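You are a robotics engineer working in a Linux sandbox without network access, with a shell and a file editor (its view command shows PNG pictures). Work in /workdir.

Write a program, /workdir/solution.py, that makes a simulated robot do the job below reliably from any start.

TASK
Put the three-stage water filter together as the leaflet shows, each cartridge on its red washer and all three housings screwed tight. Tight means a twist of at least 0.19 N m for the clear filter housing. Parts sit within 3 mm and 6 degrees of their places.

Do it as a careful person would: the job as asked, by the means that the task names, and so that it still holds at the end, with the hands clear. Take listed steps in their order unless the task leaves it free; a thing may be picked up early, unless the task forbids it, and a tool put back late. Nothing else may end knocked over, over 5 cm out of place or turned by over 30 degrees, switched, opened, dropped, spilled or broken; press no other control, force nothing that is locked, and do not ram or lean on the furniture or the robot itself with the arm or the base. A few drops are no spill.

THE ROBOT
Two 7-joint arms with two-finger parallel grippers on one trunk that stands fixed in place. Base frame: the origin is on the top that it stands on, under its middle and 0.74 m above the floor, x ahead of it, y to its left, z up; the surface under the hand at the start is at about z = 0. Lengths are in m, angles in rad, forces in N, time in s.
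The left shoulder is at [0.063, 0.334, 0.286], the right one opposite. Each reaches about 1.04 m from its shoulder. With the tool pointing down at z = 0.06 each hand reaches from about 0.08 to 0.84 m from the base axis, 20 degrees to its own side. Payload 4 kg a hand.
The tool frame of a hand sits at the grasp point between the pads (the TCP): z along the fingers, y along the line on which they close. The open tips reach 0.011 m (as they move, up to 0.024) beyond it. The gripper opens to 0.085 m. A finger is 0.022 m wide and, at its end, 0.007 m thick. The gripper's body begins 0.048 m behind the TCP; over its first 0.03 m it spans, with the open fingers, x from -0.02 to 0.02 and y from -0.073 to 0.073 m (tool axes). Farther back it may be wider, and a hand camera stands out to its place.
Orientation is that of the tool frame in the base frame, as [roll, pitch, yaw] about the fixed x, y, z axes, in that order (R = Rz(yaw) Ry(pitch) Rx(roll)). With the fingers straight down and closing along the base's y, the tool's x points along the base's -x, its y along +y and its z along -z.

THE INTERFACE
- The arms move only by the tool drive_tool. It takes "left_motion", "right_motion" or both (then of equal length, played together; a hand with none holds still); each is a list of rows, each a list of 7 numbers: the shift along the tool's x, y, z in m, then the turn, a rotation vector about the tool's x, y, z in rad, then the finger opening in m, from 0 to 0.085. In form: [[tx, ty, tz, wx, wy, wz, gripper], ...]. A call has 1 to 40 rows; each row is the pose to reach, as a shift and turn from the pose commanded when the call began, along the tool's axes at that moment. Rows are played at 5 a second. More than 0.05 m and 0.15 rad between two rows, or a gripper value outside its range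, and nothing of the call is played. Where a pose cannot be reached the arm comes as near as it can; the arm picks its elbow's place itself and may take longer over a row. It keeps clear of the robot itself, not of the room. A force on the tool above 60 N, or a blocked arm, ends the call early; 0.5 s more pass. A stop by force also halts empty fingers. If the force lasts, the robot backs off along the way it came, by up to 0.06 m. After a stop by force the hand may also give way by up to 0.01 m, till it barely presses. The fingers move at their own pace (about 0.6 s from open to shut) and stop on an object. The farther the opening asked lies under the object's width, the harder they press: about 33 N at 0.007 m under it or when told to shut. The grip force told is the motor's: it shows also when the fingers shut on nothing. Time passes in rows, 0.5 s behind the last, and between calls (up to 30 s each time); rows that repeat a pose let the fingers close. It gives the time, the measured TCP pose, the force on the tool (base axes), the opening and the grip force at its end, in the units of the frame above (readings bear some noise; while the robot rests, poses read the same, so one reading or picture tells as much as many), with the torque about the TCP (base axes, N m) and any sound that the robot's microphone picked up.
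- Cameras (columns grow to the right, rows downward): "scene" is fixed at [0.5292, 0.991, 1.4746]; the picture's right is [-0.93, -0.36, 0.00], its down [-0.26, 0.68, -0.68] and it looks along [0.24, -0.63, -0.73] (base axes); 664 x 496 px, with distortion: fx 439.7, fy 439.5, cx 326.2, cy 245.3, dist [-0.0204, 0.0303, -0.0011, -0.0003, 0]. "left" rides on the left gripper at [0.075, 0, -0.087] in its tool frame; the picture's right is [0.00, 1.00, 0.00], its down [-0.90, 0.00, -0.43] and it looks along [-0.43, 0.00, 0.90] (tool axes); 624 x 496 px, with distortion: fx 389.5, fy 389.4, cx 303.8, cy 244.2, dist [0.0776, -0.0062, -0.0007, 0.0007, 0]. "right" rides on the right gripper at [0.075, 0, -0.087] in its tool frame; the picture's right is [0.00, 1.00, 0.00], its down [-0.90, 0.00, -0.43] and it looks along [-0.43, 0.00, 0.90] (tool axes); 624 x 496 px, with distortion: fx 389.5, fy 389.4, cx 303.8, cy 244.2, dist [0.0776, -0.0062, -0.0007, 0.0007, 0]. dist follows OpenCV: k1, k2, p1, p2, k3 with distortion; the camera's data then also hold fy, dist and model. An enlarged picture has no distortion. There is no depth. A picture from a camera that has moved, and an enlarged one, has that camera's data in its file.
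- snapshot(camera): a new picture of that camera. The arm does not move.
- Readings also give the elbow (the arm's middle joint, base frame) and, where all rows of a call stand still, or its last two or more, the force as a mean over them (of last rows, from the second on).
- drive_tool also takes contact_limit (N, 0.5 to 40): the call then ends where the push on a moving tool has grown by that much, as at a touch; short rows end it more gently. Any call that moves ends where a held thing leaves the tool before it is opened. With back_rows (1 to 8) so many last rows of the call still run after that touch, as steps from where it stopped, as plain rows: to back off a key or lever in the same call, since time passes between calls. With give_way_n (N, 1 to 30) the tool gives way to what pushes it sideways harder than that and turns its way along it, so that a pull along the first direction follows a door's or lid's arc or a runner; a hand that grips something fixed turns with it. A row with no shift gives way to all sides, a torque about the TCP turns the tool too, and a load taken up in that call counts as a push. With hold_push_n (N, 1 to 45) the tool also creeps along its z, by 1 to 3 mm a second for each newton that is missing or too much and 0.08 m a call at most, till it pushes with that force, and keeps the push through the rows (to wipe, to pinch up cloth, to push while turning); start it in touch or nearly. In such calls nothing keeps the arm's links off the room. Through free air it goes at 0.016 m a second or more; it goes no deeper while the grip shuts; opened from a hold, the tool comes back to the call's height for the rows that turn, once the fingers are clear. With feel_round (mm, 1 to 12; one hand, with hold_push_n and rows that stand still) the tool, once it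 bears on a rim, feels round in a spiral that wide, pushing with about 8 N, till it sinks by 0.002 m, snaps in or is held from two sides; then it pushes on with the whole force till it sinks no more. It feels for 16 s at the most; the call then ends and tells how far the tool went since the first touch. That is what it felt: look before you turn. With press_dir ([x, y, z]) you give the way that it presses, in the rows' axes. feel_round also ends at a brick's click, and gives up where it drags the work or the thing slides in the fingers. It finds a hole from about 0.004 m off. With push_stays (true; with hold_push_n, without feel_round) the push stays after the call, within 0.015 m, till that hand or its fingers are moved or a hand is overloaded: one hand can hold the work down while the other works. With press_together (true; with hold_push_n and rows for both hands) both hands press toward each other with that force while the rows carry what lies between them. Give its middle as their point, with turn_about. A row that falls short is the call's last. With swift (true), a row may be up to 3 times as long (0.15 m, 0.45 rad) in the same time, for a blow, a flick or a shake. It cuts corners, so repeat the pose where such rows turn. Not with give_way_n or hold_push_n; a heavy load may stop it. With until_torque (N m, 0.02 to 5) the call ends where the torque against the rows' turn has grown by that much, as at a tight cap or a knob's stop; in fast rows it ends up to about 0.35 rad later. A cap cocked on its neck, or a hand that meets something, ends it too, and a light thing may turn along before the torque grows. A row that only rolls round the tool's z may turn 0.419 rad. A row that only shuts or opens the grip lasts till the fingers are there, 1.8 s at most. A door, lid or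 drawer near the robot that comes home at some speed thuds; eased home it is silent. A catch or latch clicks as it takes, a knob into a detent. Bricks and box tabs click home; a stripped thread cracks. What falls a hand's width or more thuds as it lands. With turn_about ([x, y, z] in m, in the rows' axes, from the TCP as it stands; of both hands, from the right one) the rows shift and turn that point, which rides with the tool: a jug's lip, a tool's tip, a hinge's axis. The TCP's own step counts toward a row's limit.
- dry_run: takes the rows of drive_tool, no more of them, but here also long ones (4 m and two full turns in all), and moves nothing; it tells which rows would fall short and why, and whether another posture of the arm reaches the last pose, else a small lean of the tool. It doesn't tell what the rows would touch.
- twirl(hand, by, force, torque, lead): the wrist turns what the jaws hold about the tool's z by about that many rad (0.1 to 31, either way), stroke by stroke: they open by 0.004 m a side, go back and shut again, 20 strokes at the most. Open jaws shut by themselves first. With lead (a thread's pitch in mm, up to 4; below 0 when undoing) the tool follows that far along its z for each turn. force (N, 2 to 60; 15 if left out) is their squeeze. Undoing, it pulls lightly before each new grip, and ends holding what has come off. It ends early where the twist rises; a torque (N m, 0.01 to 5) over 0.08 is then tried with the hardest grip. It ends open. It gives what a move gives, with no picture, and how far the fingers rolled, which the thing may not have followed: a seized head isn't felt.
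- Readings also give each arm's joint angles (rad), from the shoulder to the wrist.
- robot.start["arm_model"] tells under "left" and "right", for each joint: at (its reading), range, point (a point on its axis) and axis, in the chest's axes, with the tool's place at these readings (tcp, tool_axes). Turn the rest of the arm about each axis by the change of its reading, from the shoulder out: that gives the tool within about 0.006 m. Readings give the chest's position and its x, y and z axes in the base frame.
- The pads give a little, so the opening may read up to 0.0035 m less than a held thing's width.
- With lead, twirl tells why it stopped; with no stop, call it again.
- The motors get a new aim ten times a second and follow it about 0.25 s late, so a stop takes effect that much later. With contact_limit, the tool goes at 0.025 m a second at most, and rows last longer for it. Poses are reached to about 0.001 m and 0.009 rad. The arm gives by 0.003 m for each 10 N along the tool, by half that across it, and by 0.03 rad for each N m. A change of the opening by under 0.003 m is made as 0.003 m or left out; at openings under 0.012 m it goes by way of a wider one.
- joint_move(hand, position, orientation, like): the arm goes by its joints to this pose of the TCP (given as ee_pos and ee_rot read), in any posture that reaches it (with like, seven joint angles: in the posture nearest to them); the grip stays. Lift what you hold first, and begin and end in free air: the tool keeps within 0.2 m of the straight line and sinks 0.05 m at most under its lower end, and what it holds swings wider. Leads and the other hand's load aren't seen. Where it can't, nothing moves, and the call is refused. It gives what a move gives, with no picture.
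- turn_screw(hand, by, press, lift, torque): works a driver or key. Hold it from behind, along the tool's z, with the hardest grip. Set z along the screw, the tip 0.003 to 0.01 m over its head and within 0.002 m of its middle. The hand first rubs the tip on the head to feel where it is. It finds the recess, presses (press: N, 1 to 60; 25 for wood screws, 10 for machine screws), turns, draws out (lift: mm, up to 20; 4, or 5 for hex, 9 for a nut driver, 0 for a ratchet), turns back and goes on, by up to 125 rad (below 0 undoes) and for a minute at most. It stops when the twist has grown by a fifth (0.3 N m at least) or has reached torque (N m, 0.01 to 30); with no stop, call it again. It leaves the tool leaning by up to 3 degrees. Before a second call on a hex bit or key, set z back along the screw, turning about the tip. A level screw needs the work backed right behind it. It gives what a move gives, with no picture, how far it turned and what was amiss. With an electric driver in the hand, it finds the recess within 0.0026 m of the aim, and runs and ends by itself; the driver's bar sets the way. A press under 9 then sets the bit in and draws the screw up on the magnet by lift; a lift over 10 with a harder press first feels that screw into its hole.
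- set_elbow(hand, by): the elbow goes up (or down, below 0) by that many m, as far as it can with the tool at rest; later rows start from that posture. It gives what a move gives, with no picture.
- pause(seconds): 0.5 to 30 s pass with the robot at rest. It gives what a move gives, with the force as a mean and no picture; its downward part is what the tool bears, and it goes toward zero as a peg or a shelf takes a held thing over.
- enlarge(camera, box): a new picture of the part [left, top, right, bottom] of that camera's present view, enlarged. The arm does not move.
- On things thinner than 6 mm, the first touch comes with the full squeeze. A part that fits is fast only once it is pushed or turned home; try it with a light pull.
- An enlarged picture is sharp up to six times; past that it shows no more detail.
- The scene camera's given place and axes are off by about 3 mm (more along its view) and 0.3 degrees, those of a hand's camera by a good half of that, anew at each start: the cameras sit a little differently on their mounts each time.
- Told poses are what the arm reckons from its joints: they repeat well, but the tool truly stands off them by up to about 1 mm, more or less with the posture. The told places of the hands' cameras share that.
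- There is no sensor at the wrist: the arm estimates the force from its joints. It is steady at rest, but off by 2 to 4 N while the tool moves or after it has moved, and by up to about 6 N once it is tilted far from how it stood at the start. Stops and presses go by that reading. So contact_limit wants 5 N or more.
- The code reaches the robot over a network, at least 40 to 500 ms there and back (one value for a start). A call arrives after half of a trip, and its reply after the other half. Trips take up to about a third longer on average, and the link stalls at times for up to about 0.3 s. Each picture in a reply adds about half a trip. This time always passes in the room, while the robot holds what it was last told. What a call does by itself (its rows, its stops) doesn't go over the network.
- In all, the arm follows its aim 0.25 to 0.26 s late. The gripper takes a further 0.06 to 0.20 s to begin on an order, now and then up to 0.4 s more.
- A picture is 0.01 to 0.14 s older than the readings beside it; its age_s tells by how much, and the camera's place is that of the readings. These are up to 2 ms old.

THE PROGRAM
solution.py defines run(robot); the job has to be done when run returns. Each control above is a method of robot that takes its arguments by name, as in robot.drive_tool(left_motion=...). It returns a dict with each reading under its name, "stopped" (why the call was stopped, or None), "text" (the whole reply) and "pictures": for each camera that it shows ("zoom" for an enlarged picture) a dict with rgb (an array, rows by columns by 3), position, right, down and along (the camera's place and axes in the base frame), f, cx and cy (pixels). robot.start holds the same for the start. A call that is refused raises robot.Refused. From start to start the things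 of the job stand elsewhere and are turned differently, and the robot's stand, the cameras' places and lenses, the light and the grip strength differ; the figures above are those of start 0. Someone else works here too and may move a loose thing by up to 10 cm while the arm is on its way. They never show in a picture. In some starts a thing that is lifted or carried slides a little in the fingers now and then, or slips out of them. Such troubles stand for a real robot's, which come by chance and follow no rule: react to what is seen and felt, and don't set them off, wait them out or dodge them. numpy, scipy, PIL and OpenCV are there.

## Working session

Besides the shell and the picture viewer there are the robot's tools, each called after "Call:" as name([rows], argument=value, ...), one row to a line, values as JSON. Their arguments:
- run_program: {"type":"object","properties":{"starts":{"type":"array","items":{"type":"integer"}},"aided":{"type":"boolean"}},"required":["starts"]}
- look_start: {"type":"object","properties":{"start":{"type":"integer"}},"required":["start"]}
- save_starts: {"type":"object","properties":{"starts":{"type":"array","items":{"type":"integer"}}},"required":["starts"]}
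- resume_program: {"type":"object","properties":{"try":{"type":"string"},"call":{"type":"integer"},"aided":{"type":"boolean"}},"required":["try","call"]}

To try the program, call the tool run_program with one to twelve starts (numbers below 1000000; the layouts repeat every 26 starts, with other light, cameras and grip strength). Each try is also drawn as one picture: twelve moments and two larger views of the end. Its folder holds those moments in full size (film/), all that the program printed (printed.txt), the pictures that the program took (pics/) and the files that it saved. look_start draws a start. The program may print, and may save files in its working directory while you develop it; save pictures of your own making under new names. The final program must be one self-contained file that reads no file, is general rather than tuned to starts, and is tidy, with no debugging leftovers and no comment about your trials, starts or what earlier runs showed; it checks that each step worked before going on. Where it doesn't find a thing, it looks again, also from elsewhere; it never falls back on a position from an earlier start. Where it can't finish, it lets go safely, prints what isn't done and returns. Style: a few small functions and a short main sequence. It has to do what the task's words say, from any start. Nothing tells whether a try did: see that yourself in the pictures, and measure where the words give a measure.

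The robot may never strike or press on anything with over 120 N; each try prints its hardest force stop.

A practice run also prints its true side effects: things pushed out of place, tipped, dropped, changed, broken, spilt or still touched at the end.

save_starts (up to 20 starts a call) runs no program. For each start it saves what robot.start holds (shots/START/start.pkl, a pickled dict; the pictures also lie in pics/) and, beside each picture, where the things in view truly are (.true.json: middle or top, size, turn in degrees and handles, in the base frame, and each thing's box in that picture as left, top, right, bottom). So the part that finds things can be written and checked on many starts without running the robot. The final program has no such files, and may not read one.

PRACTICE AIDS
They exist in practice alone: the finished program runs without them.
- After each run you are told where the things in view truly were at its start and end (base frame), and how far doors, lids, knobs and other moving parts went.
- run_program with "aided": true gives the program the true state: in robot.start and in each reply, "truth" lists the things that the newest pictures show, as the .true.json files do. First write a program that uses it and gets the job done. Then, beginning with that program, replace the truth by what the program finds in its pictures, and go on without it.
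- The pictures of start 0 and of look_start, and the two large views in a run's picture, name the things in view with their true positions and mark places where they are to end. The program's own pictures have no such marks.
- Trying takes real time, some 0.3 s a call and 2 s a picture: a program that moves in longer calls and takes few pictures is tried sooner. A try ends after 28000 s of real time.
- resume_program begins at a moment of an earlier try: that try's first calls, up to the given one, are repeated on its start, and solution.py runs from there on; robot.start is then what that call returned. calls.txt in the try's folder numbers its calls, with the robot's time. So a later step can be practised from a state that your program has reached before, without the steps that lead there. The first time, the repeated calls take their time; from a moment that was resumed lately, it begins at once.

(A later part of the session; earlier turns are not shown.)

View /workdir/view/scenes0.jpg

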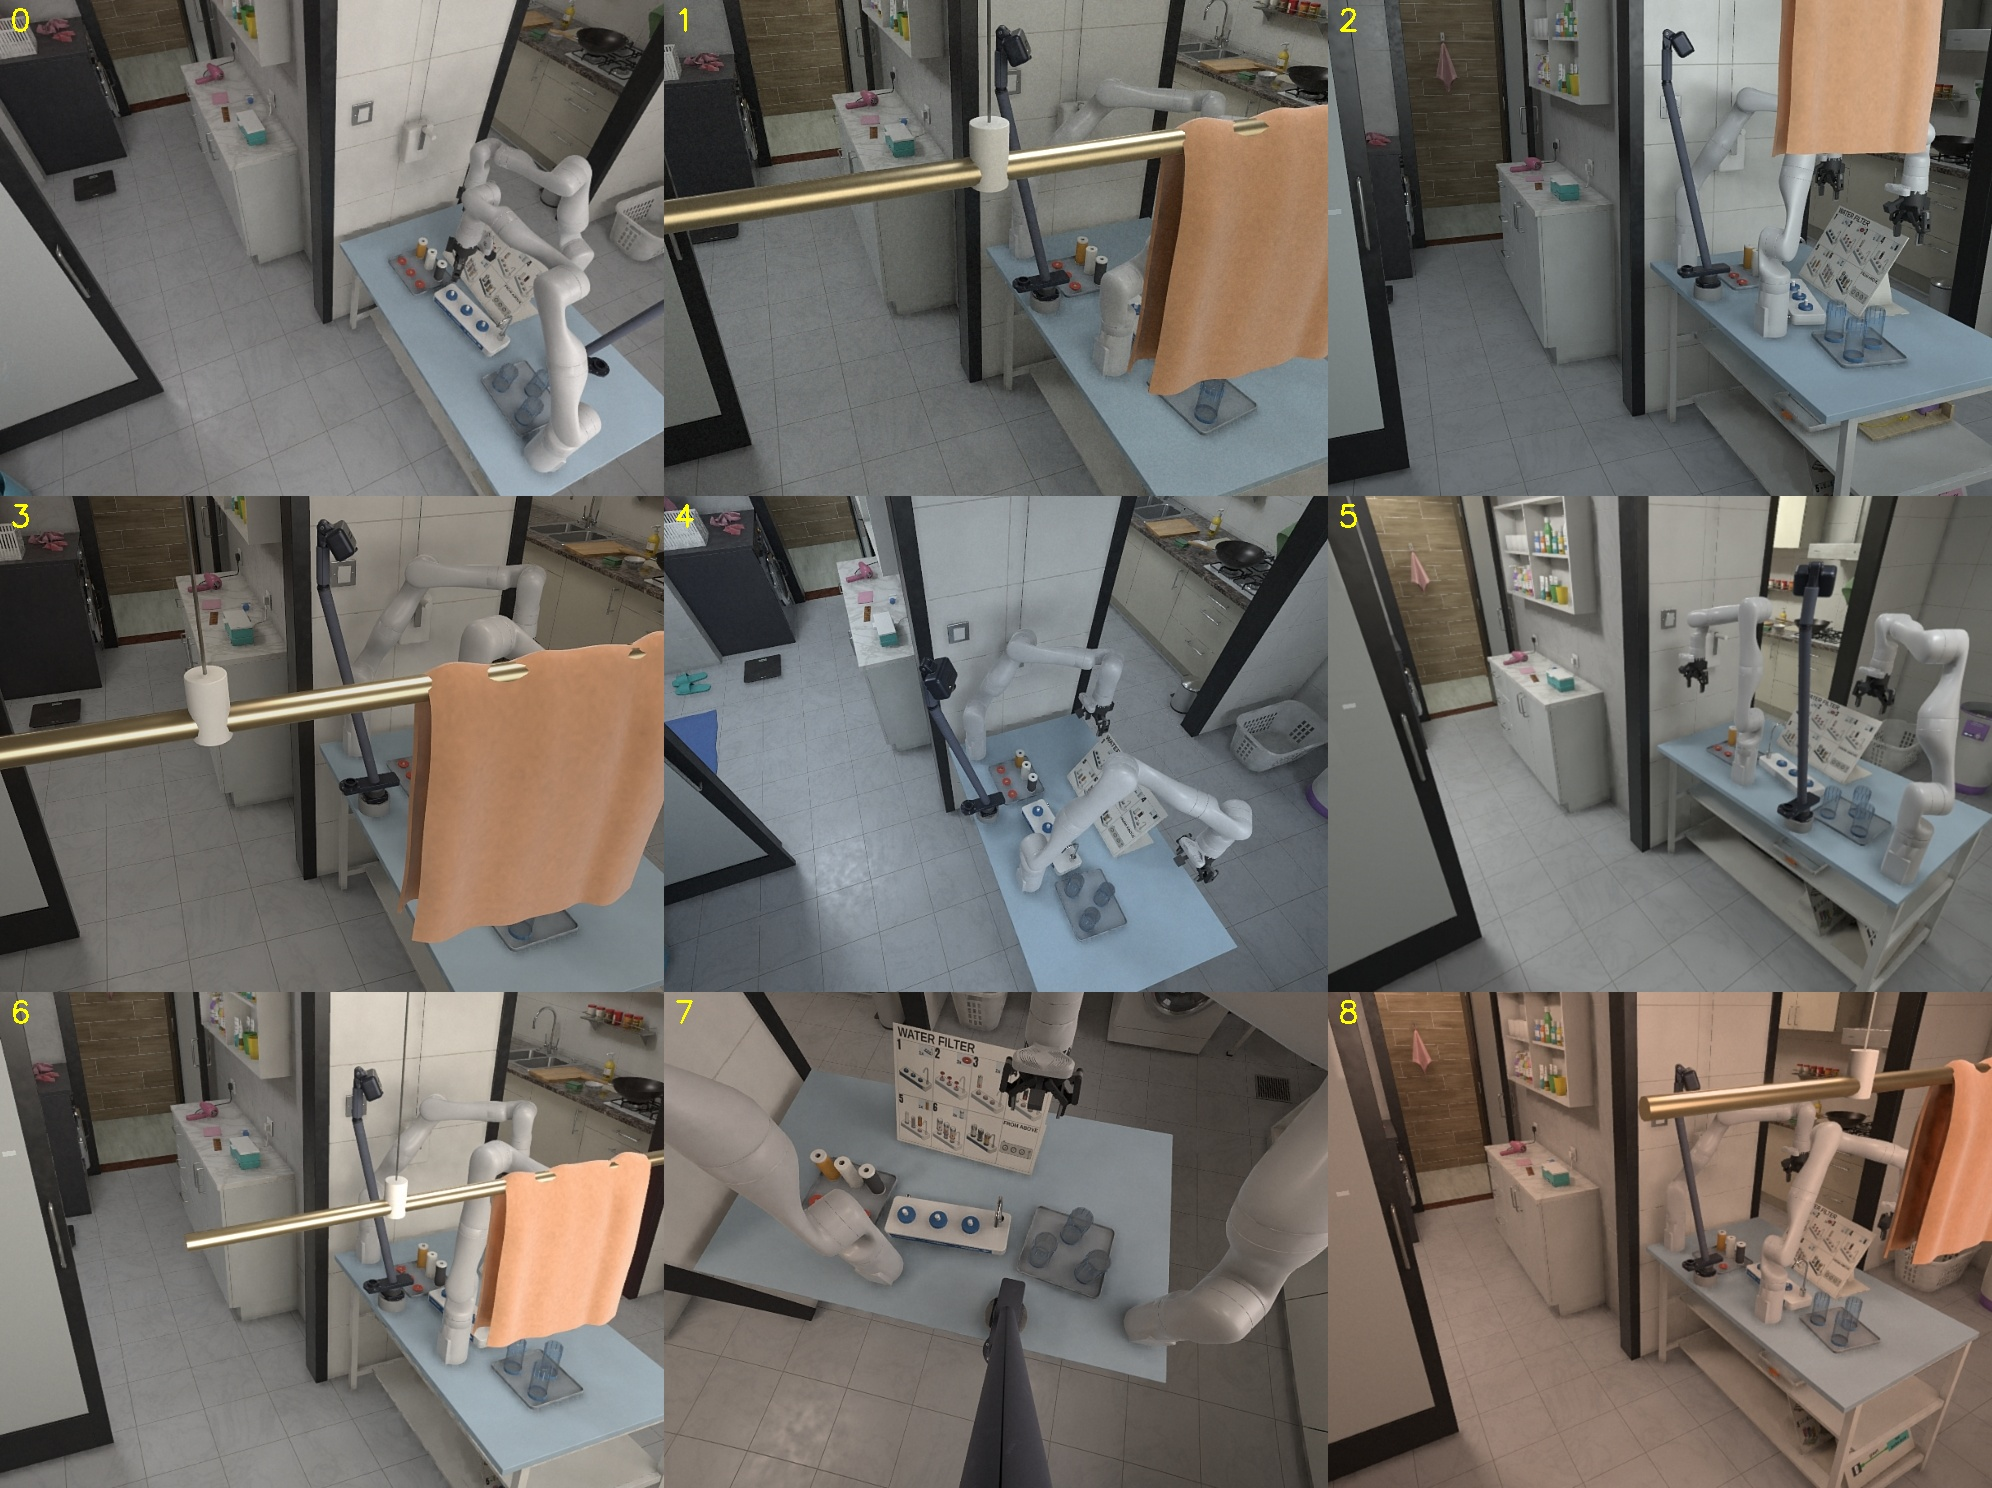

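```bash
cd /workdir; cat > /tmp/a.py <<'E'
import json,glob,pickle
import numpy as np
for s in range(26):
    th={}
    for c in ['scene','left','right']:
        for t in json.load(open(f'shots/{s}/pics/000_{c}.true.json'))['things']:
            k=(t['name'],tuple(t['centre']))
            if k not in th: th[k]=t
    d=pickle.load(open(f'shots/{s}/start.pkl','rb'))
    def f(n):
        a=[t for t in th.values() if t['name']==n]
        if not a: return '-'
        c=np.mean([t['centre'] for t in a],0)
        return '(%.2f %.2f %s)'%(c[0],c[1],a[0].get('yaw'))
    print(s,'L',np.round(d['left_ee_pos'],2),'R',np.round(d['right_ee_pos'],2),'base',f('water filter base'),'ct',f('white sediment cartridge'),'h',f('clear filter housing'),'leaf',f('water filter leaflet'),'crank',f('rack crank'), set(t['name'] for t in th.values())-{'water filter base','white sediment cartridge','clear filter housing','water filter leaflet','rack crank','red sealing washer','black carbon cartridge','orange resin cartridge','cartridge tray','housing tray'})
E
python3 /tmp/a.py
```

```text
0 L [ 0.46 -0.02  0.37] R [ 0.47 -0.41  0.27] base (0.35 -0.10 143.0) ct (0.56 -0.32 136.0) h (0.14 0.16 133.0) leaf (0.30 -0.33 133.0) crank (0.70 -0.56 None) set()
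1 L [0.54 0.02 0.3 ] R [ 0.35 -0.3   0.35] base (0.23 -0.20 -93.0) ct (0.23 0.12 -90.0) h (0.23 -0.55 -82.0) leaf (0.49 -0.27 -94.0) crank - set()
2 L [0.54 0.09 0.3 ] R [ 0.43 -0.45  0.3 ] base (0.24 -0.19 71.0) ct (0.26 0.11 -93.0) h (0.22 -0.52 -100.0) leaf (0.48 -0.16 -96.0) crank (0.30 0.39 None) set()
3 L [0.46 0.03 0.37] R [ 0.22 -0.64  0.33] base (0.21 -0.19 -91.0) ct - h (0.20 -0.51 -87.0) leaf (0.47 -0.23 -96.0) crank (0.30 0.39 None) set()
4 L [0.46 0.04 0.37] R [ 0.5  -0.54  0.3 ] base (0.21 -0.19 -85.0) ct (0.23 0.12 -89.0) h (0.22 -0.49 -92.0) leaf (0.51 -0.15 -89.0) crank - set()
5 L [0.06 0.68 0.32] R [0.37 0.03 0.37] base (0.23 0.22 76.0) ct (0.25 0.52 -90.0) h (0.17 -0.10 -90.0) leaf (0.51 0.25 -98.0) crank (0.30 0.79 None) set()
6 L [ 0.46 -0.    0.37] R [ 0.22 -0.64  0.36] base (0.20 -0.18 -86.0) ct (0.23 0.12 -90.0) h (0.23 -0.53 -89.0) leaf (0.48 -0.14 -100.0) crank - set()
7 L [0.17 0.66 0.36] R [0.38 0.03 0.3 ] base (0.20 0.20 -87.0) ct (0.28 0.49 -96.0) h (0.19 -0.12 -97.0) leaf (0.52 0.21 -94.0) crank - set()
8 L [ 0.46 -0.01  0.37] R [ 0.48 -0.5   0.28] base (0.22 -0.20 -97.0) ct (0.23 0.12 -90.0) h (0.21 -0.52 -102.0) leaf (0.49 -0.18 -97.0) crank - set()
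9 L [0.54 0.09 0.27] R [ 0.43 -0.34  0.31] base (0.24 -0.19 -105.0) ct (0.27 0.12 -90.0) h (0.18 -0.51 -93.0) leaf (0.51 -0.31 -94.0) crank (0.30 0.39 None) set()
10 L [0.46 0.04 0.37] R [ 0.44 -0.43  0.3 ] base (0.19 -0.19 -90.0) ct (0.24 0.10 -91.0) h (0.21 -0.52 -109.0) leaf (0.52 -0.19 -82.0) crank (0.30 0.39 None) set()
11 L [ 0.54 -0.01  0.29] R [ 0.22 -0.64  0.32] base (0.21 -0.20 -83.0) ct (0.27 0.10 -91.0) h (0.17 -0.49 -90.0) leaf (0.46 -0.26 -106.0) crank - set()
12 L [0.54 0.05 0.3 ] R [ 0.41 -0.36  0.31] base (0.37 -0.02 90.0) ct (0.38 -0.32 90.0) h (0.44 0.29 90.0) leaf (0.18 0.02 93.0) crank (0.30 -0.59 None) set()
13 L [0.46 0.06 0.37] R [ 0.41 -0.47  0.34] base (0.20 -0.18 -87.0) ct (0.23 0.12 -90.0) h (0.25 -0.50 -86.0) leaf (0.51 -0.09 -81.0) crank - set()
14 L [ 0.46 -0.03  0.37] R [ 0.53 -0.42  0.27] base (0.21 -0.19 -81.0) ct (0.23 0.12 -90.0) h (0.17 -0.49 -90.0) leaf (0.52 -0.17 -92.0) crank - set()
15 L [0.46 0.03 0.37] R [ 0.21 -0.64  0.35] base (0.20 -0.20 -88.0) ct (0.23 0.12 -90.0) h (0.22 -0.52 -112.0) leaf (0.52 -0.25 -84.0) crank (0.30 0.39 None) set()
16 L [0.46 0.02 0.37] R [ 0.35 -0.3   0.35] base (0.21 -0.20 -86.0) ct (0.25 0.11 -91.0) h (0.19 -0.53 -99.0) leaf (0.49 -0.15 -91.0) crank (0.30 0.39 None) set()
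17 L [0.46 0.04 0.37] R [ 0.35 -0.29  0.35] base (0.21 -0.19 -97.0) ct (0.24 0.12 -91.0) h (0.21 -0.49 -89.0) leaf (0.51 -0.23 -100.0) crank (0.30 0.39 None) set()
18 L [0.17 0.66 0.34] R [0.45 0.09 0.27] base (0.21 0.19 -91.0) ct (0.26 0.50 -97.0) h (0.18 -0.11 -91.0) leaf (0.50 0.18 -78.0) crank (0.30 0.79 None) set()
19 L [0.17 0.66 0.34] R [0.37 0.04 0.27] base (0.21 0.22 -92.0) ct (0.26 0.51 -93.0) h (0.21 -0.12 -96.0) leaf (0.51 0.32 -94.0) crank (0.30 0.79 None) set()
20 L [0.46 0.01 0.37] R [ 0.22 -0.64  0.36] base (0.22 -0.21 -90.0) ct (0.26 0.12 -88.0) h (0.19 -0.50 -96.0) leaf (0.52 -0.30 -86.0) crank (0.30 0.39 None) set()
21 L [0.06 0.68 0.29] R [0.37 0.05 0.26] base (0.23 0.22 -102.0) ct (0.25 0.52 -91.0) h (0.17 -0.10 -90.0) leaf (0.47 0.27 -102.0) crank (0.30 0.79 None) set()
22 L [0.54 0.03 0.29] R [ 0.44 -0.32  0.26] base (0.23 -0.18 -93.0) ct (0.25 0.12 -90.0) h (0.23 -0.52 -77.0) leaf (0.49 -0.07 -103.0) crank - set()
23 L [0.46 0.02 0.37] R [ 0.46 -0.51  0.26] base (0.20 -0.18 -90.0) ct (0.23 0.12 -90.0) h (0.17 -0.49 -90.0) leaf (0.50 -0.28 -87.0) crank (0.30 0.39 None) set()
24 L [0.46 0.01 0.36] R [ 0.42 -0.46  0.3 ] base (0.19 -0.17 -91.0) ct (0.23 0.12 -90.0) h (0.21 -0.51 -102.0) leaf (0.49 -0.19 -88.0) crank (0.30 0.39 None) set()
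25 L [0.46 0.02 0.37] R [ 0.44 -0.45  0.35] base (0.20 -0.19 -91.0) ct (0.28 0.12 -90.0) h (0.22 -0.55 -92.0) leaf (0.48 -0.30 -92.0) crank - set()
```

View /workdir/view/scenes9.jpg

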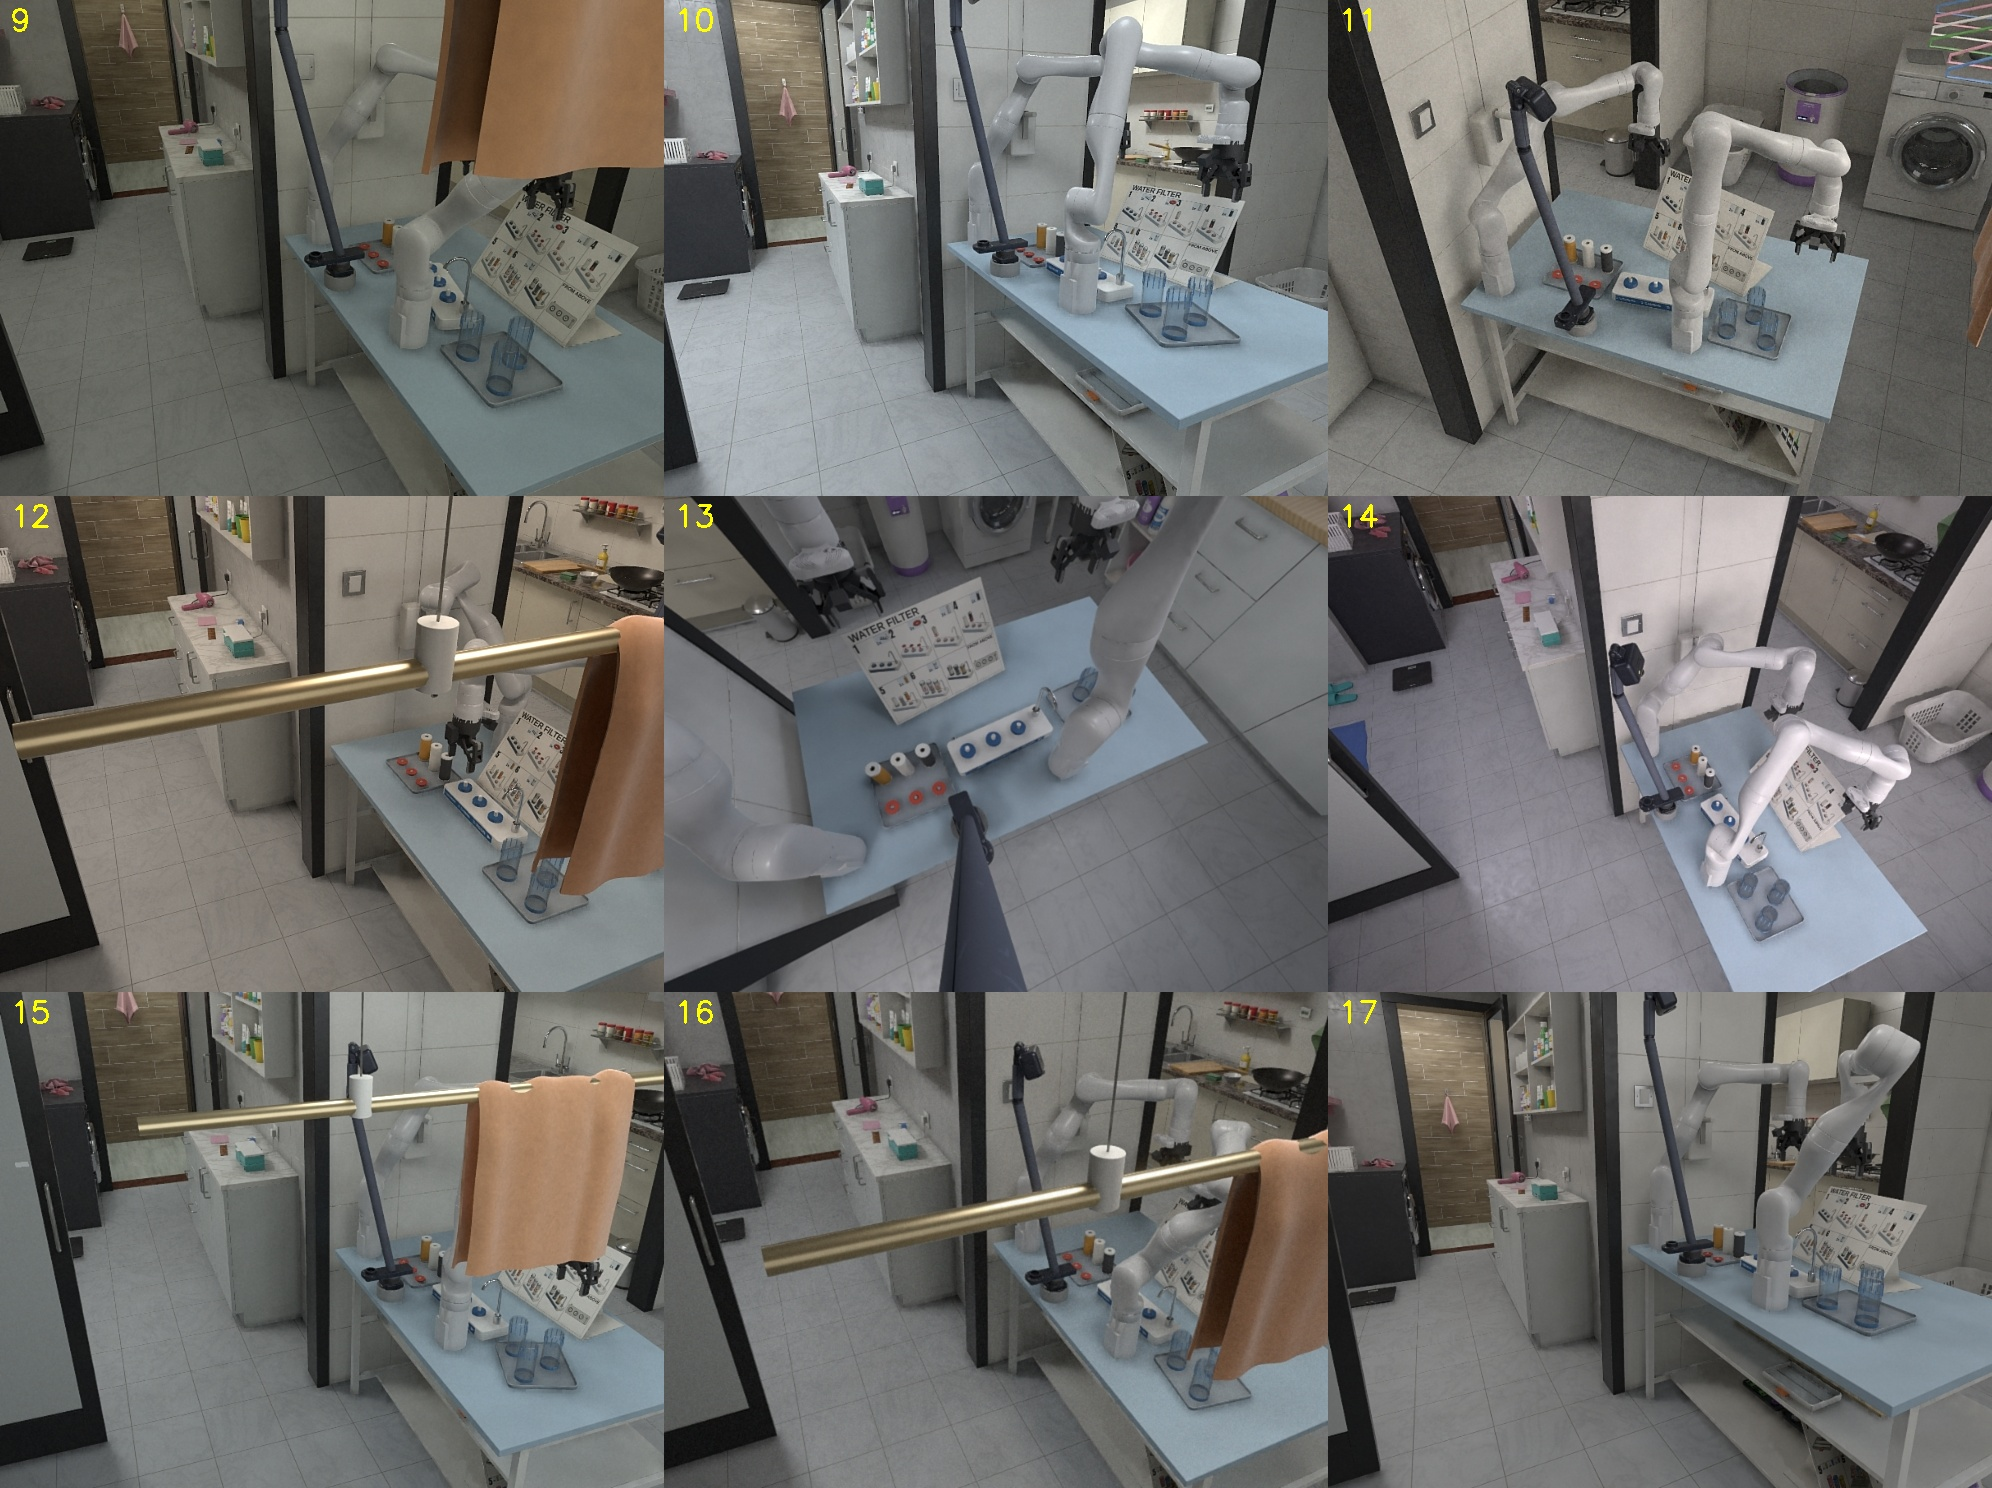

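```bash
cd /workdir; cat > /tmp/b.py <<'E'
import json,glob,pickle,cv2
import numpy as np
for name,ss in (('a',range(0,13)),('b',range(13,26))):
    ims=[]
    for s in ss:
        d=pickle.load(open(f'shots/{s}/start.pkl','rb'))
        for c in ('left','right'):
            im=np.ascontiguousarray(d['pictures'][c]['rgb'][:,:,::-1])
            if c=='left':print(s,im.shape,d['pictures'][c]['f'],d['pictures'][c]['dist'],d['pictures']['right']['rgb'].shape,d['pictures']['right']['f'],d['pictures']['scene']['rgb'].shape,d['pictures']['scene']['f'])
            im=cv2.resize(im,(312,248),interpolation=cv2.INTER_AREA)
            cv2.putText(im,str(s)+c[0],(10,30),0,1,(0,255,255),2)
            ims.append(im)
    while len(ims)<30: ims.append(np.zeros_like(ims[0]))
    cv2.imwrite(f'view/hands{name}.jpg',np.vstack([np.hstack(ims[i:i+6]) for i in range(0,30,6)]))
E
python3 /tmp/b.py
```

```text
0 (496, 624, 3) 389.5 [ 0.0776 -0.0062 -0.0007  0.0007  0.    ] (496, 624, 3) 389.5 (496, 664, 3) 439.7
1 (496, 624, 3) 389.5 [ 0.0776 -0.0062 -0.0007  0.0007  0.    ] (496, 624, 3) 389.5 (496, 664, 3) 597.4
2 (496, 624, 3) 389.5 [ 0.0776 -0.0062 -0.0007  0.0007  0.    ] (496, 624, 3) 389.5 (496, 664, 3) 657.5
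3 (496, 624, 3) 389.5 [ 0.0776 -0.0062 -0.0007  0.0007  0.    ] (496, 624, 3) 389.5 (496, 664, 3) 616.5
4 (496, 624, 3) 389.5 [ 0.0776 -0.0062 -0.0007  0.0007  0.    ] (496, 624, 3) 389.5 (496, 664, 3) 393.1
5 (496, 624, 3) 389.5 [ 0.0776 -0.0062 -0.0007  0.0007  0.    ] (496, 624, 3) 389.5 (496, 664, 3) 394.6
6 (496, 624, 3) 389.5 [ 0.0776 -0.0062 -0.0007  0.0007  0.    ] (496, 624, 3) 389.5 (496, 664, 3) 659.7
7 (496, 624, 3) 389.5 [ 0.0776 -0.0062 -0.0007  0.0007  0.    ] (496, 624, 3) 389.5 (496, 664, 3) 320.3
8 (496, 624, 3) 389.5 [ 0.0776 -0.0062 -0.0007  0.0007  0.    ] (496, 624, 3) 389.5 (496, 664, 3) 476.8
9 (496, 624, 3) 389.5 [ 0.0776 -0.0062 -0.0007  0.0007  0.    ] (496, 624, 3) 389.5 (496, 664, 3) 476.1
10 (496, 624, 3) 389.5 [ 0.0776 -0.0062 -0.0007  0.0007  0.    ] (496, 624, 3) 389.5 (496, 664, 3) 438.8
11 (496, 624, 3) 389.5 [ 0.0776 -0.0062 -0.0007  0.0007  0.    ] (496, 624, 3) 389.5 (496, 664, 3) 659.7
12 (496, 624, 3) 389.5 [ 0.0776 -0.0062 -0.0007  0.0007  0.    ] (496, 624, 3) 389.5 (496, 664, 3) 577.5
13 (496, 624, 3) 389.5 [ 0.0776 -0.0062 -0.0007  0.0007  0.    ] (496, 624, 3) 389.5 (496, 664, 3) 274.1
14 (496, 624, 3) 389.5 [ 0.0776 -0.0062 -0.0007  0.0007  0.    ] (496, 624, 3) 389.5 (496, 664, 3) 412.1
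15 (496, 624, 3) 389.5 [ 0.0776 -0.0062 -0.0007  0.0007  0.    ] (496, 624, 3) 389.5 (496, 664, 3) 659.7
16 (496, 624, 3) 389.5 [ 0.0776 -0.0062 -0.0007  0.0007  0.    ] (496, 624, 3) 389.5 (496, 664, 3) 559.7
17 (496, 624, 3) 389.5 [ 0.0776 -0.0062 -0.0007  0.0007  0.    ] (496, 624, 3) 389.5 (496, 664, 3) 435.4
18 (496, 624, 3) 389.5 [ 0.0776 -0.0062 -0.0007  0.0007  0.    ] (496, 624, 3) 389.5 (496, 664, 3) 253.8
19 (496, 624, 3) 389.5 [ 0.0776 -0.0062 -0.0007  0.0007  0.    ] (496, 624, 3) 389.5 (496, 664, 3) 267.0
20 (496, 624, 3) 389.5 [ 0.0776 -0.0062 -0.0007  0.0007  0.    ] (496, 624, 3) 389.5 (496, 664, 3) 575.6
21 (496, 624, 3) 389.5 [ 0.0776 -0.0062 -0.0007  0.0007  0.    ] (496, 624, 3) 389.5 (496, 664, 3) 313.5
22 (496, 624, 3) 389.5 [ 0.0776 -0.0062 -0.0007  0.0007  0.    ] (496, 624, 3) 389.5 (496, 664, 3) 440.5
23 (496, 624, 3) 389.5 [ 0.0776 -0.0062 -0.0007  0.0007  0.    ] (496, 624, 3) 389.5 (496, 664, 3) 659.7
24 (496, 624, 3) 389.5 [ 0.0776 -0.0062 -0.0007  0.0007  0.    ] (496, 624, 3) 389.5 (496, 664, 3) 368.9
25 (496, 624, 3) 389.5 [ 0.0776 -0.0062 -0.0007  0.0007  0.    ] (496, 624, 3) 389.5 (496, 664, 3) 319.0
```

View /workdir/view/handsa.jpg

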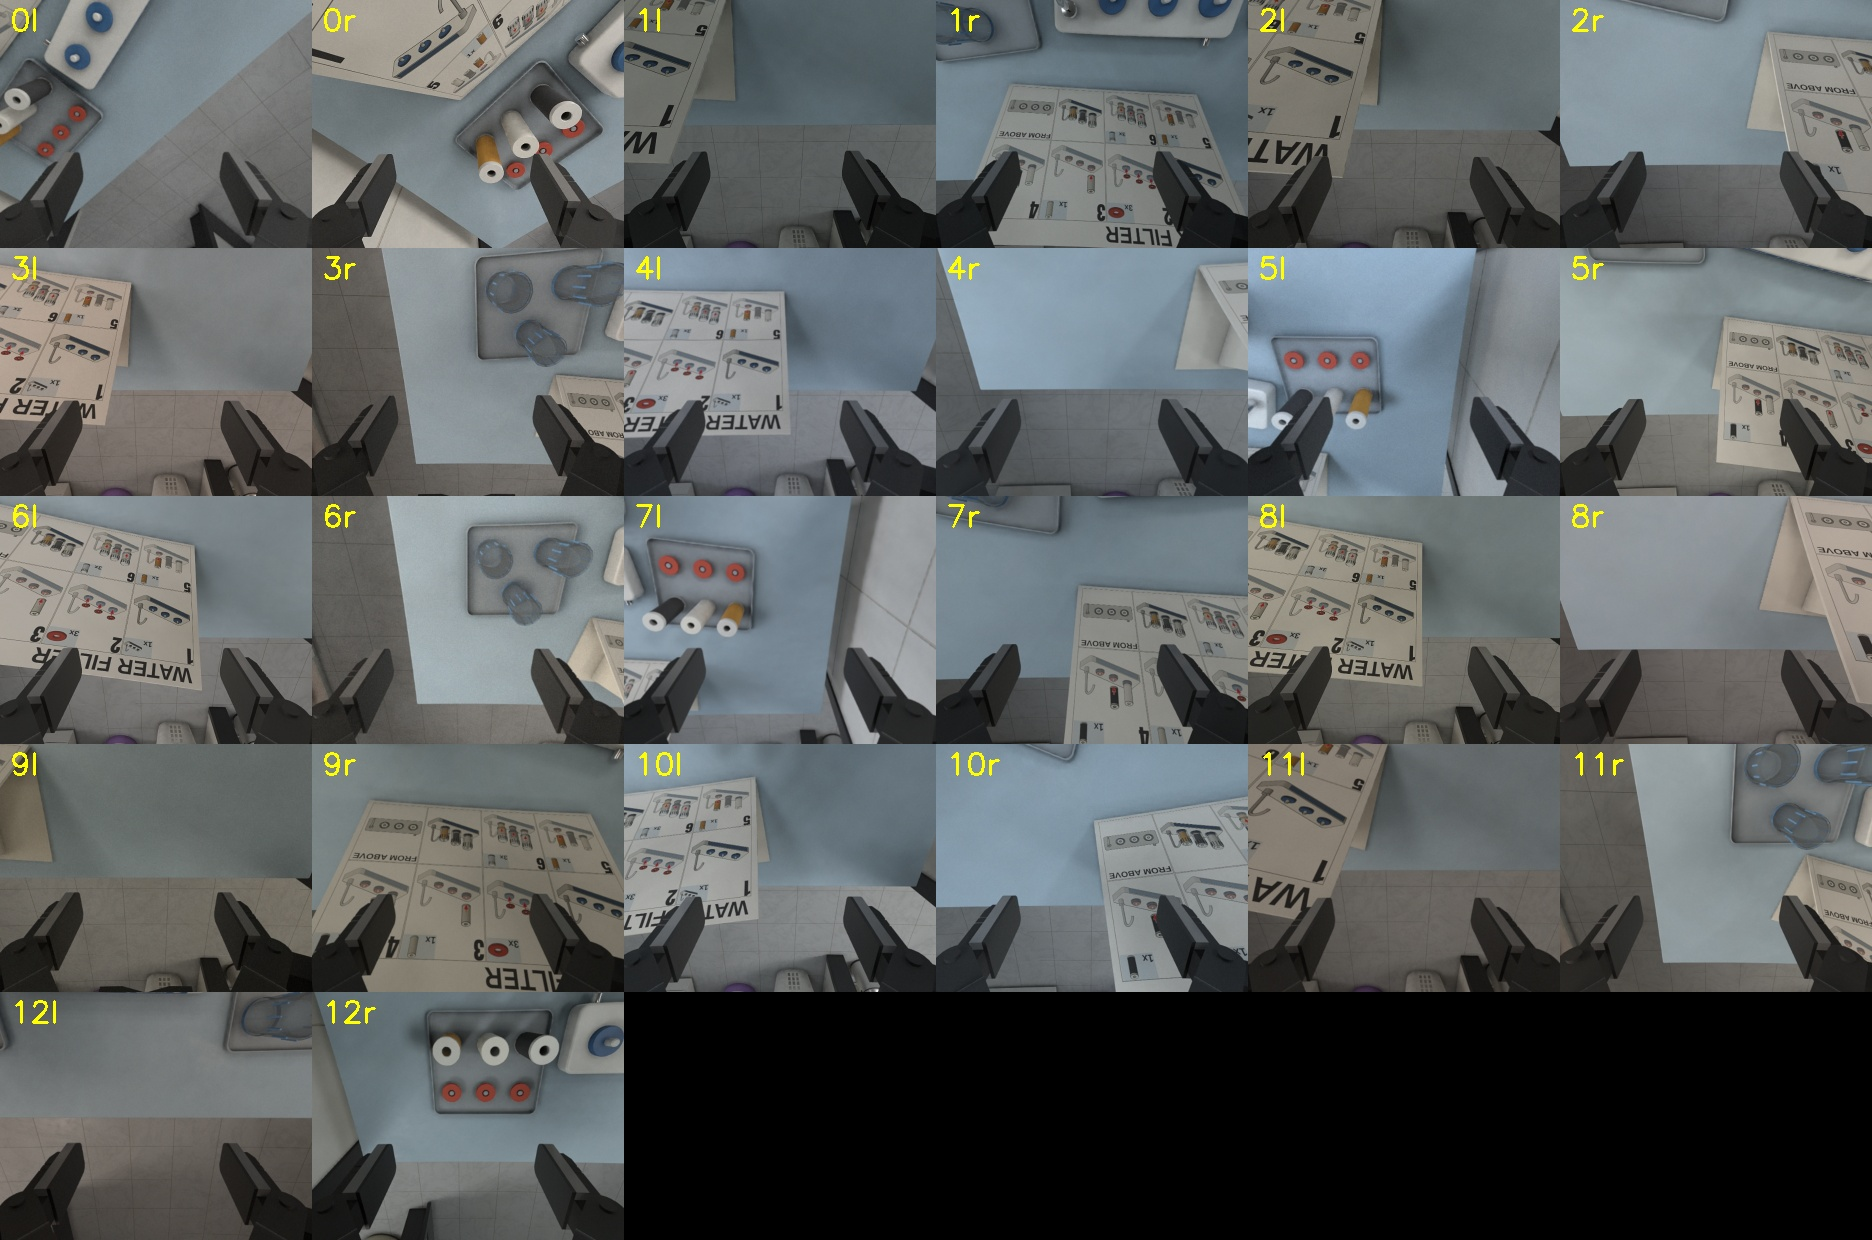

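```bash
cd /workdir; cat > solution.py <<'E'
import numpy as np
def run(robot):
    print(robot.start.get('truth'))
    print([m for m in dir(robot) if not m.startswith('_')])
    for box in ([220,15,400,190],[205,175,355,275],[120,140,250,240],[345,195,475,315]):
        r=robot.enlarge(camera='scene',box=box)
        print(r['text'], {k:(v.shape if k=='rgb' else v) for k,v in r['pictures']['zoom'].items()})
    r=robot.drive_tool(right_motion=[[0,0,-0.03,0,0,0,0.085]])
    print(r['text']); print(r.keys(), r['pictures'].keys())
    r=robot.dry_run(right_motion=[[0.2,0,0.1,0,0,0,0.085],[0.3,0,0.1,0,0,0,0.085],[0.3,0,0.1,0,0,3,0.085]])
    print(r)
E
```

```text
(no output)
```

Call:
run_program(starts=[7], aided=true)

```text
start 7: the program ran to its end; ended at 2 s after 6 calls; force stops 0; side effects: none; picture: runs/003_start7/film.png
truly, at the start (base frame, m): water filter base middle [0.202, 0.197, 0.106], turned -87.0 degrees; red sealing washer middle [0.191, 0.573, 0.016], turned -96.0 degrees; red sealing washer middle [0.184, 0.504, 0.016], turned -96.0 degrees; red sealing washer middle [0.177, 0.434, 0.016], turned -96.0 degrees; white sediment cartridge middle [0.276, 0.494, 0.054], turned -96.0 degrees; black carbon cartridge middle [0.269, 0.425, 0.054], turned -96.0 degrees; orange resin cartridge middle [0.283, 0.564, 0.054], turned -96.0 degrees; clear filter housing middle [0.17, -0.053, 0.065], turned -97.0 degrees; clear filter housing middle [0.252, -0.125, 0.065], turned -97.0 degrees; clear filter housing middle [0.155, -0.176, 0.065], turned -97.0 degrees; water filter leaflet middle [0.524, 0.213, 0.133], turned -94.0 degrees; housing tray middle [0.207, -0.12, 0.007], turned -97.0 degrees; cartridge tray middle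 [0.231, 0.499, 0.01], turned -96.0 degrees
truly, at the end (base frame, m): water filter base middle [0.202, 0.197, 0.106], turned -87.0 degrees; red sealing washer middle [0.191, 0.573, 0.016], turned -96.0 degrees; red sealing washer middle [0.184, 0.504, 0.016], turned -96.0 degrees; red sealing washer middle [0.177, 0.434, 0.016], turned -96.0 degrees; white sediment cartridge middle [0.276, 0.494, 0.054], turned -96.0 degrees; black carbon cartridge middle [0.269, 0.425, 0.054], turned -96.0 degrees; orange resin cartridge middle [0.283, 0.564, 0.054], turned -96.0 degrees; clear filter housing middle [0.17, -0.053, 0.065], turned -97.0 degrees; clear filter housing middle [0.252, -0.125, 0.065], turned -97.0 degrees; clear filter housing middle [0.155, -0.176, 0.065], turned -97.0 degrees; water filter leaflet middle [0.524, 0.213, 0.133], turned -94.0 degrees; cartridge tray middle [0.231, 0.499, 0.01], turned -96.0 degrees; housing tray middle [0.207, -0.12, 0.007], turned -97.0 degrees
ct_keys(['stopped', 'text', 'time', 'left_ee_pos', 'left_ee_rot', 'left_force', 'left_wrist_torque', 'left_width', 'left_grip_force', 'left_joint angles', 'left_elbow', 'right_ee_pos', 'right_ee_rot', 'right_force', 'right_wrist_torque', 'right_width', 'right_grip_force', 'right_joint angles', 'right_elbow', "right joints allow a turn about the tool's z of", 'chest position', 'chest axes', 'head pan, tilt', 'truth', 'pictures']) dict_keys([])
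{'stopped': None, 'text': 'every row is in reach', 'every row is in reach': '', 'truth': [{'name': 'water filter base', 'centre': [0.202, 0.197, 0.106], 'size': [0.32, 0.11, 0.211], 'yaw': -87.0, 'tilt': 0, 'foot_top_z': [0.0, 0.211]}, {'name': 'red sealing washer', 'centre': [0.191, 0.573, 0.016], 'size': [0.04, 0.038, 0.005], 'yaw': -96.0, 'tilt': 0, 'foot_top_z': [0.013, 0.018]}, {'name': 'red sealing washer', 'centre': [0.184, 0.504, 0.016], 'size': [0.04, 0.038, 0.005], 'yaw': -96.0, 'tilt': 0, 'foot_top_z': [0.013, 0.018]}, {'name': 'red sealing washer', 'centre': [0.177, 0.434, 0.016], 'size': [0.04, 0.038, 0.005], 'yaw': -96.0, 'tilt': 0, 'foot_top_z': [0.013, 0.018]}, {'name': 'white sediment cartridge', 'centre': [0.276, 0.494, 0.054], 'size': [0.04, 0.038, 0.1], 'yaw': -96.0, 'tilt': 0, 'foot_top_z': [0.004, 0.104]}, {'name': 'black carbon cartridge', 'centre': [0.269, 0.425, 0.054], 'size': [0.04, 0.038, 0.1], 'yaw': -96.0, 'tilt': 0, 'foot_top_z': [0.004, 0.104]}, {'name': 'orange resin cartridge', 'centre': [0.283, 0.564, 0.054], 'size': [0.04, 0.038, 0.1], 'yaw': -96.0, 'tilt': 0, 'foot_top_z': [0.004, 0.104]}, {'name': 'clear filter housing', 'centre': [0.17, -0.053, 0.065], 'size': [0.056, 0.055, 0.122], 'yaw': -97.0, 'tilt': 0, 'foot_top_z': [0.004, 0.126]}, {'name': 'clear filter housing', 'centre': [0.252, -0.125, 0.065], 'size': [0.056, 0.055, 0.122], 'yaw': -97.0, 'tilt': 0, 'foot_top_z': [0.004, 0.126]}, {'name': 'clear filter housing', 'centre': [0.155, -0.176, 0.065], 'size': [0.056, 0.055, 0.122], 'yaw': -97.0, 'tilt': 0, 'foot_top_z': [0.004, 0.126]}, {'name': 'water filter leaflet', 'centre': [0.524, 0.213, 0.133], 'size': [0.42, 0.193, 0.265], 'yaw': -94.0, 'tilt': 0, 'foot_top_z': [0.0, 0.265]}, {'name': 'cartridge tray', 'centre': [0.231, 0.499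, 0.01], 'size': [0.22, 0.2, 0.019], 'yaw': -96.0, 'tilt': 0, 'foot_top_z': [0.0, 0.019]}, {'name': 'housing tray', 'centre': [0.207, -0.12, 0.007], 'size': [0.22, 0.2, 0.014], 'yaw': -97.0, 'tilt': 0, 'foot_top_z': [0.0, 0.014]}], 'pictures': {}}
```

```bash
cd /workdir; ls -R runs/003_start7; cat runs/003_start7/calls.txt; tail -n +2 runs/003_start7/printed.txt | cut -c1-600 | head -80
```

```text
runs/003_start7:
calls.txt
film
film.png
pics
printed.txt
solution.py

runs/003_start7/film:
00_0s.png
01_0s.png
02_0s.png
03_0s.png
04_0s.png
05_0s.png
06_2s.png
07_2s.png
08_2s.png
09_2s.png
10_2s.png
11_2s.png

runs/003_start7/pics:
000_left.json
000_left.png
000_right.json
000_right.png
000_scene.json
000_scene.png
001_zoom.json
001_zoom.png
002_zoom.json
002_zoom.png
003_zoom.json
003_zoom.png
004_zoom.json
004_zoom.png
1 0.1 s enlarge
2 0.3 s enlarge
3 0.6 s enlarge
4 0.9 s enlarge
5 2.0 s drive_tool
6 2.1 s dry_run
['Refused', 'start']
2.84 times; it has an f, cx and cy of its own {'position': array([-0.1052,  0.0126,  0.8002]), 'right': array([ 0.2242, -0.9745,  0.    ]), 'down': array([-0.9068, -0.2086, -0.3662]), 'along': array([ 0.3569,  0.0821, -0.9305]), 'f': 911.1, 'cx': 377.9, 'cy': 655.4, 'age_s': 0.032, 'rgb': (498, 664, 3)}
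4.42 times; it has an f, cx and cy of its own {'position': array([-0.1052,  0.0126,  0.8002]), 'right': array([ 0.2242, -0.9745,  0.    ]), 'down': array([-0.9068, -0.2086, -0.3662]), 'along': array([ 0.3569,  0.0821, -0.9305]), 'f': 1415.1, 'cx': 536.7, 'cy': 338.6, 'age_s': 0.028, 'rgb': (498, 664, 3)}
4.96 times; it has an f, cx and cy of its own {'position': array([-0.1052,  0.0126,  0.8002]), 'right': array([ 0.2242, -0.9745,  0.    ]), 'down': array([-0.9068, -0.2086, -0.3662]), 'along': array([ 0.3569,  0.0821, -0.9305]), 'f': 1589.0, 'cx': 1033.8, 'cy': 523.4, 'age_s': 0.035, 'rgb': (498, 664, 3)}
4.13 times; it has an f, cx and cy of its own {'position': array([-0.1052,  0.0126,  0.8002]), 'right': array([ 0.2242, -0.9745,  0.    ]), 'down': array([-0.9068, -0.2086, -0.3662]), 'along': array([ 0.3569,  0.0821, -0.9305]), 'f': 1323.5, 'cx': -15.8, 'cy': 208.1, 'age_s': 0.041, 'rgb': (498, 664, 3)}
time: 2.0
left_ee_pos: [0.1685, 0.6626, 0.364]
left_ee_rot: [3.141, 0.0, 3.141]
left_force: [-0.1, 0.0, 0.0]
left_wrist_torque: [-0.01, -0.02, 0.01]
left_width: 0.0853
left_grip_force: 0.1
left_joint angles: [-0.995, 0.084, 0.293, 1.59, -0.024, 1.471, -1.852]
left_elbow: [0.0749, 0.364, 0.7049]
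right_ee_pos: [0.3754, 0.0306, 0.3347]
right_ee_rot: [3.141, 0.0, 3.141]
right_force: [0.6, 1.3, -0.7]
right_wrist_torque: [-0.23, 0.16, 0.05]
right_width: 0.0853
right_grip_force: 0.0
right_joint angles: [0.888, 0.403, 0.063, 1.258, -0.024, 1.48, 2.313]
right_elbow: [0.1691, -0.2048, 0.6732]
right joints allow a turn about the tool's z of: [6.109, -0.873]
chest position: [-0.0001, 0.0001, 0.2858]
chest axes: [[1.0, 0.0, 0.0], [0.0, 1.0, 0.0], [0.0, 0.0, 1.0]]
head pan, tilt: [0.227, 1.196]
dict_keys(['stopped', 'text', 'time', 'left_ee_pos', 'left_ee_rot', 'left_force', 'left_wrist_torque', 'left_width', 'left_grip_force', 'left_joint angles', 'left_elbow', 'right_ee_pos', 'right_ee_rot', 'right_force', 'right_wrist_torque', 'right_width', 'right_grip_force', 'right_joint angles', 'right_elbow', "right joints allow a turn about the tool's z of", 'chest position', 'chest axes', 'head pan, tilt', 'truth', 'pictures']) dict_keys([])
{'stopped': None, 'text': 'every row is in reach', 'every row is in reach': '', 'truth': [{'name': 'water filter base', 'centre': [0.202, 0.197, 0.106], 'size': [0.32, 0.11, 0.211], 'yaw': -87.0, 'tilt': 0, 'foot_top_z': [0.0, 0.211]}, {'name': 'red sealing washer', 'centre': [0.191, 0.573, 0.016], 'size': [0.04, 0.038, 0.005], 'yaw': -96.0, 'tilt': 0, 'foot_top_z': [0.013, 0.018]}, {'name': 'red sealing washer', 'centre': [0.184, 0.504, 0.016], 'size': [0.04, 0.038, 0.005], 'yaw': -96.0, 'tilt': 0, 'foot_top_z': [0.013, 0.018]}, {'name': 'red sealing washer', 'centre': [0.177, 0.434, 0.016], 
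```

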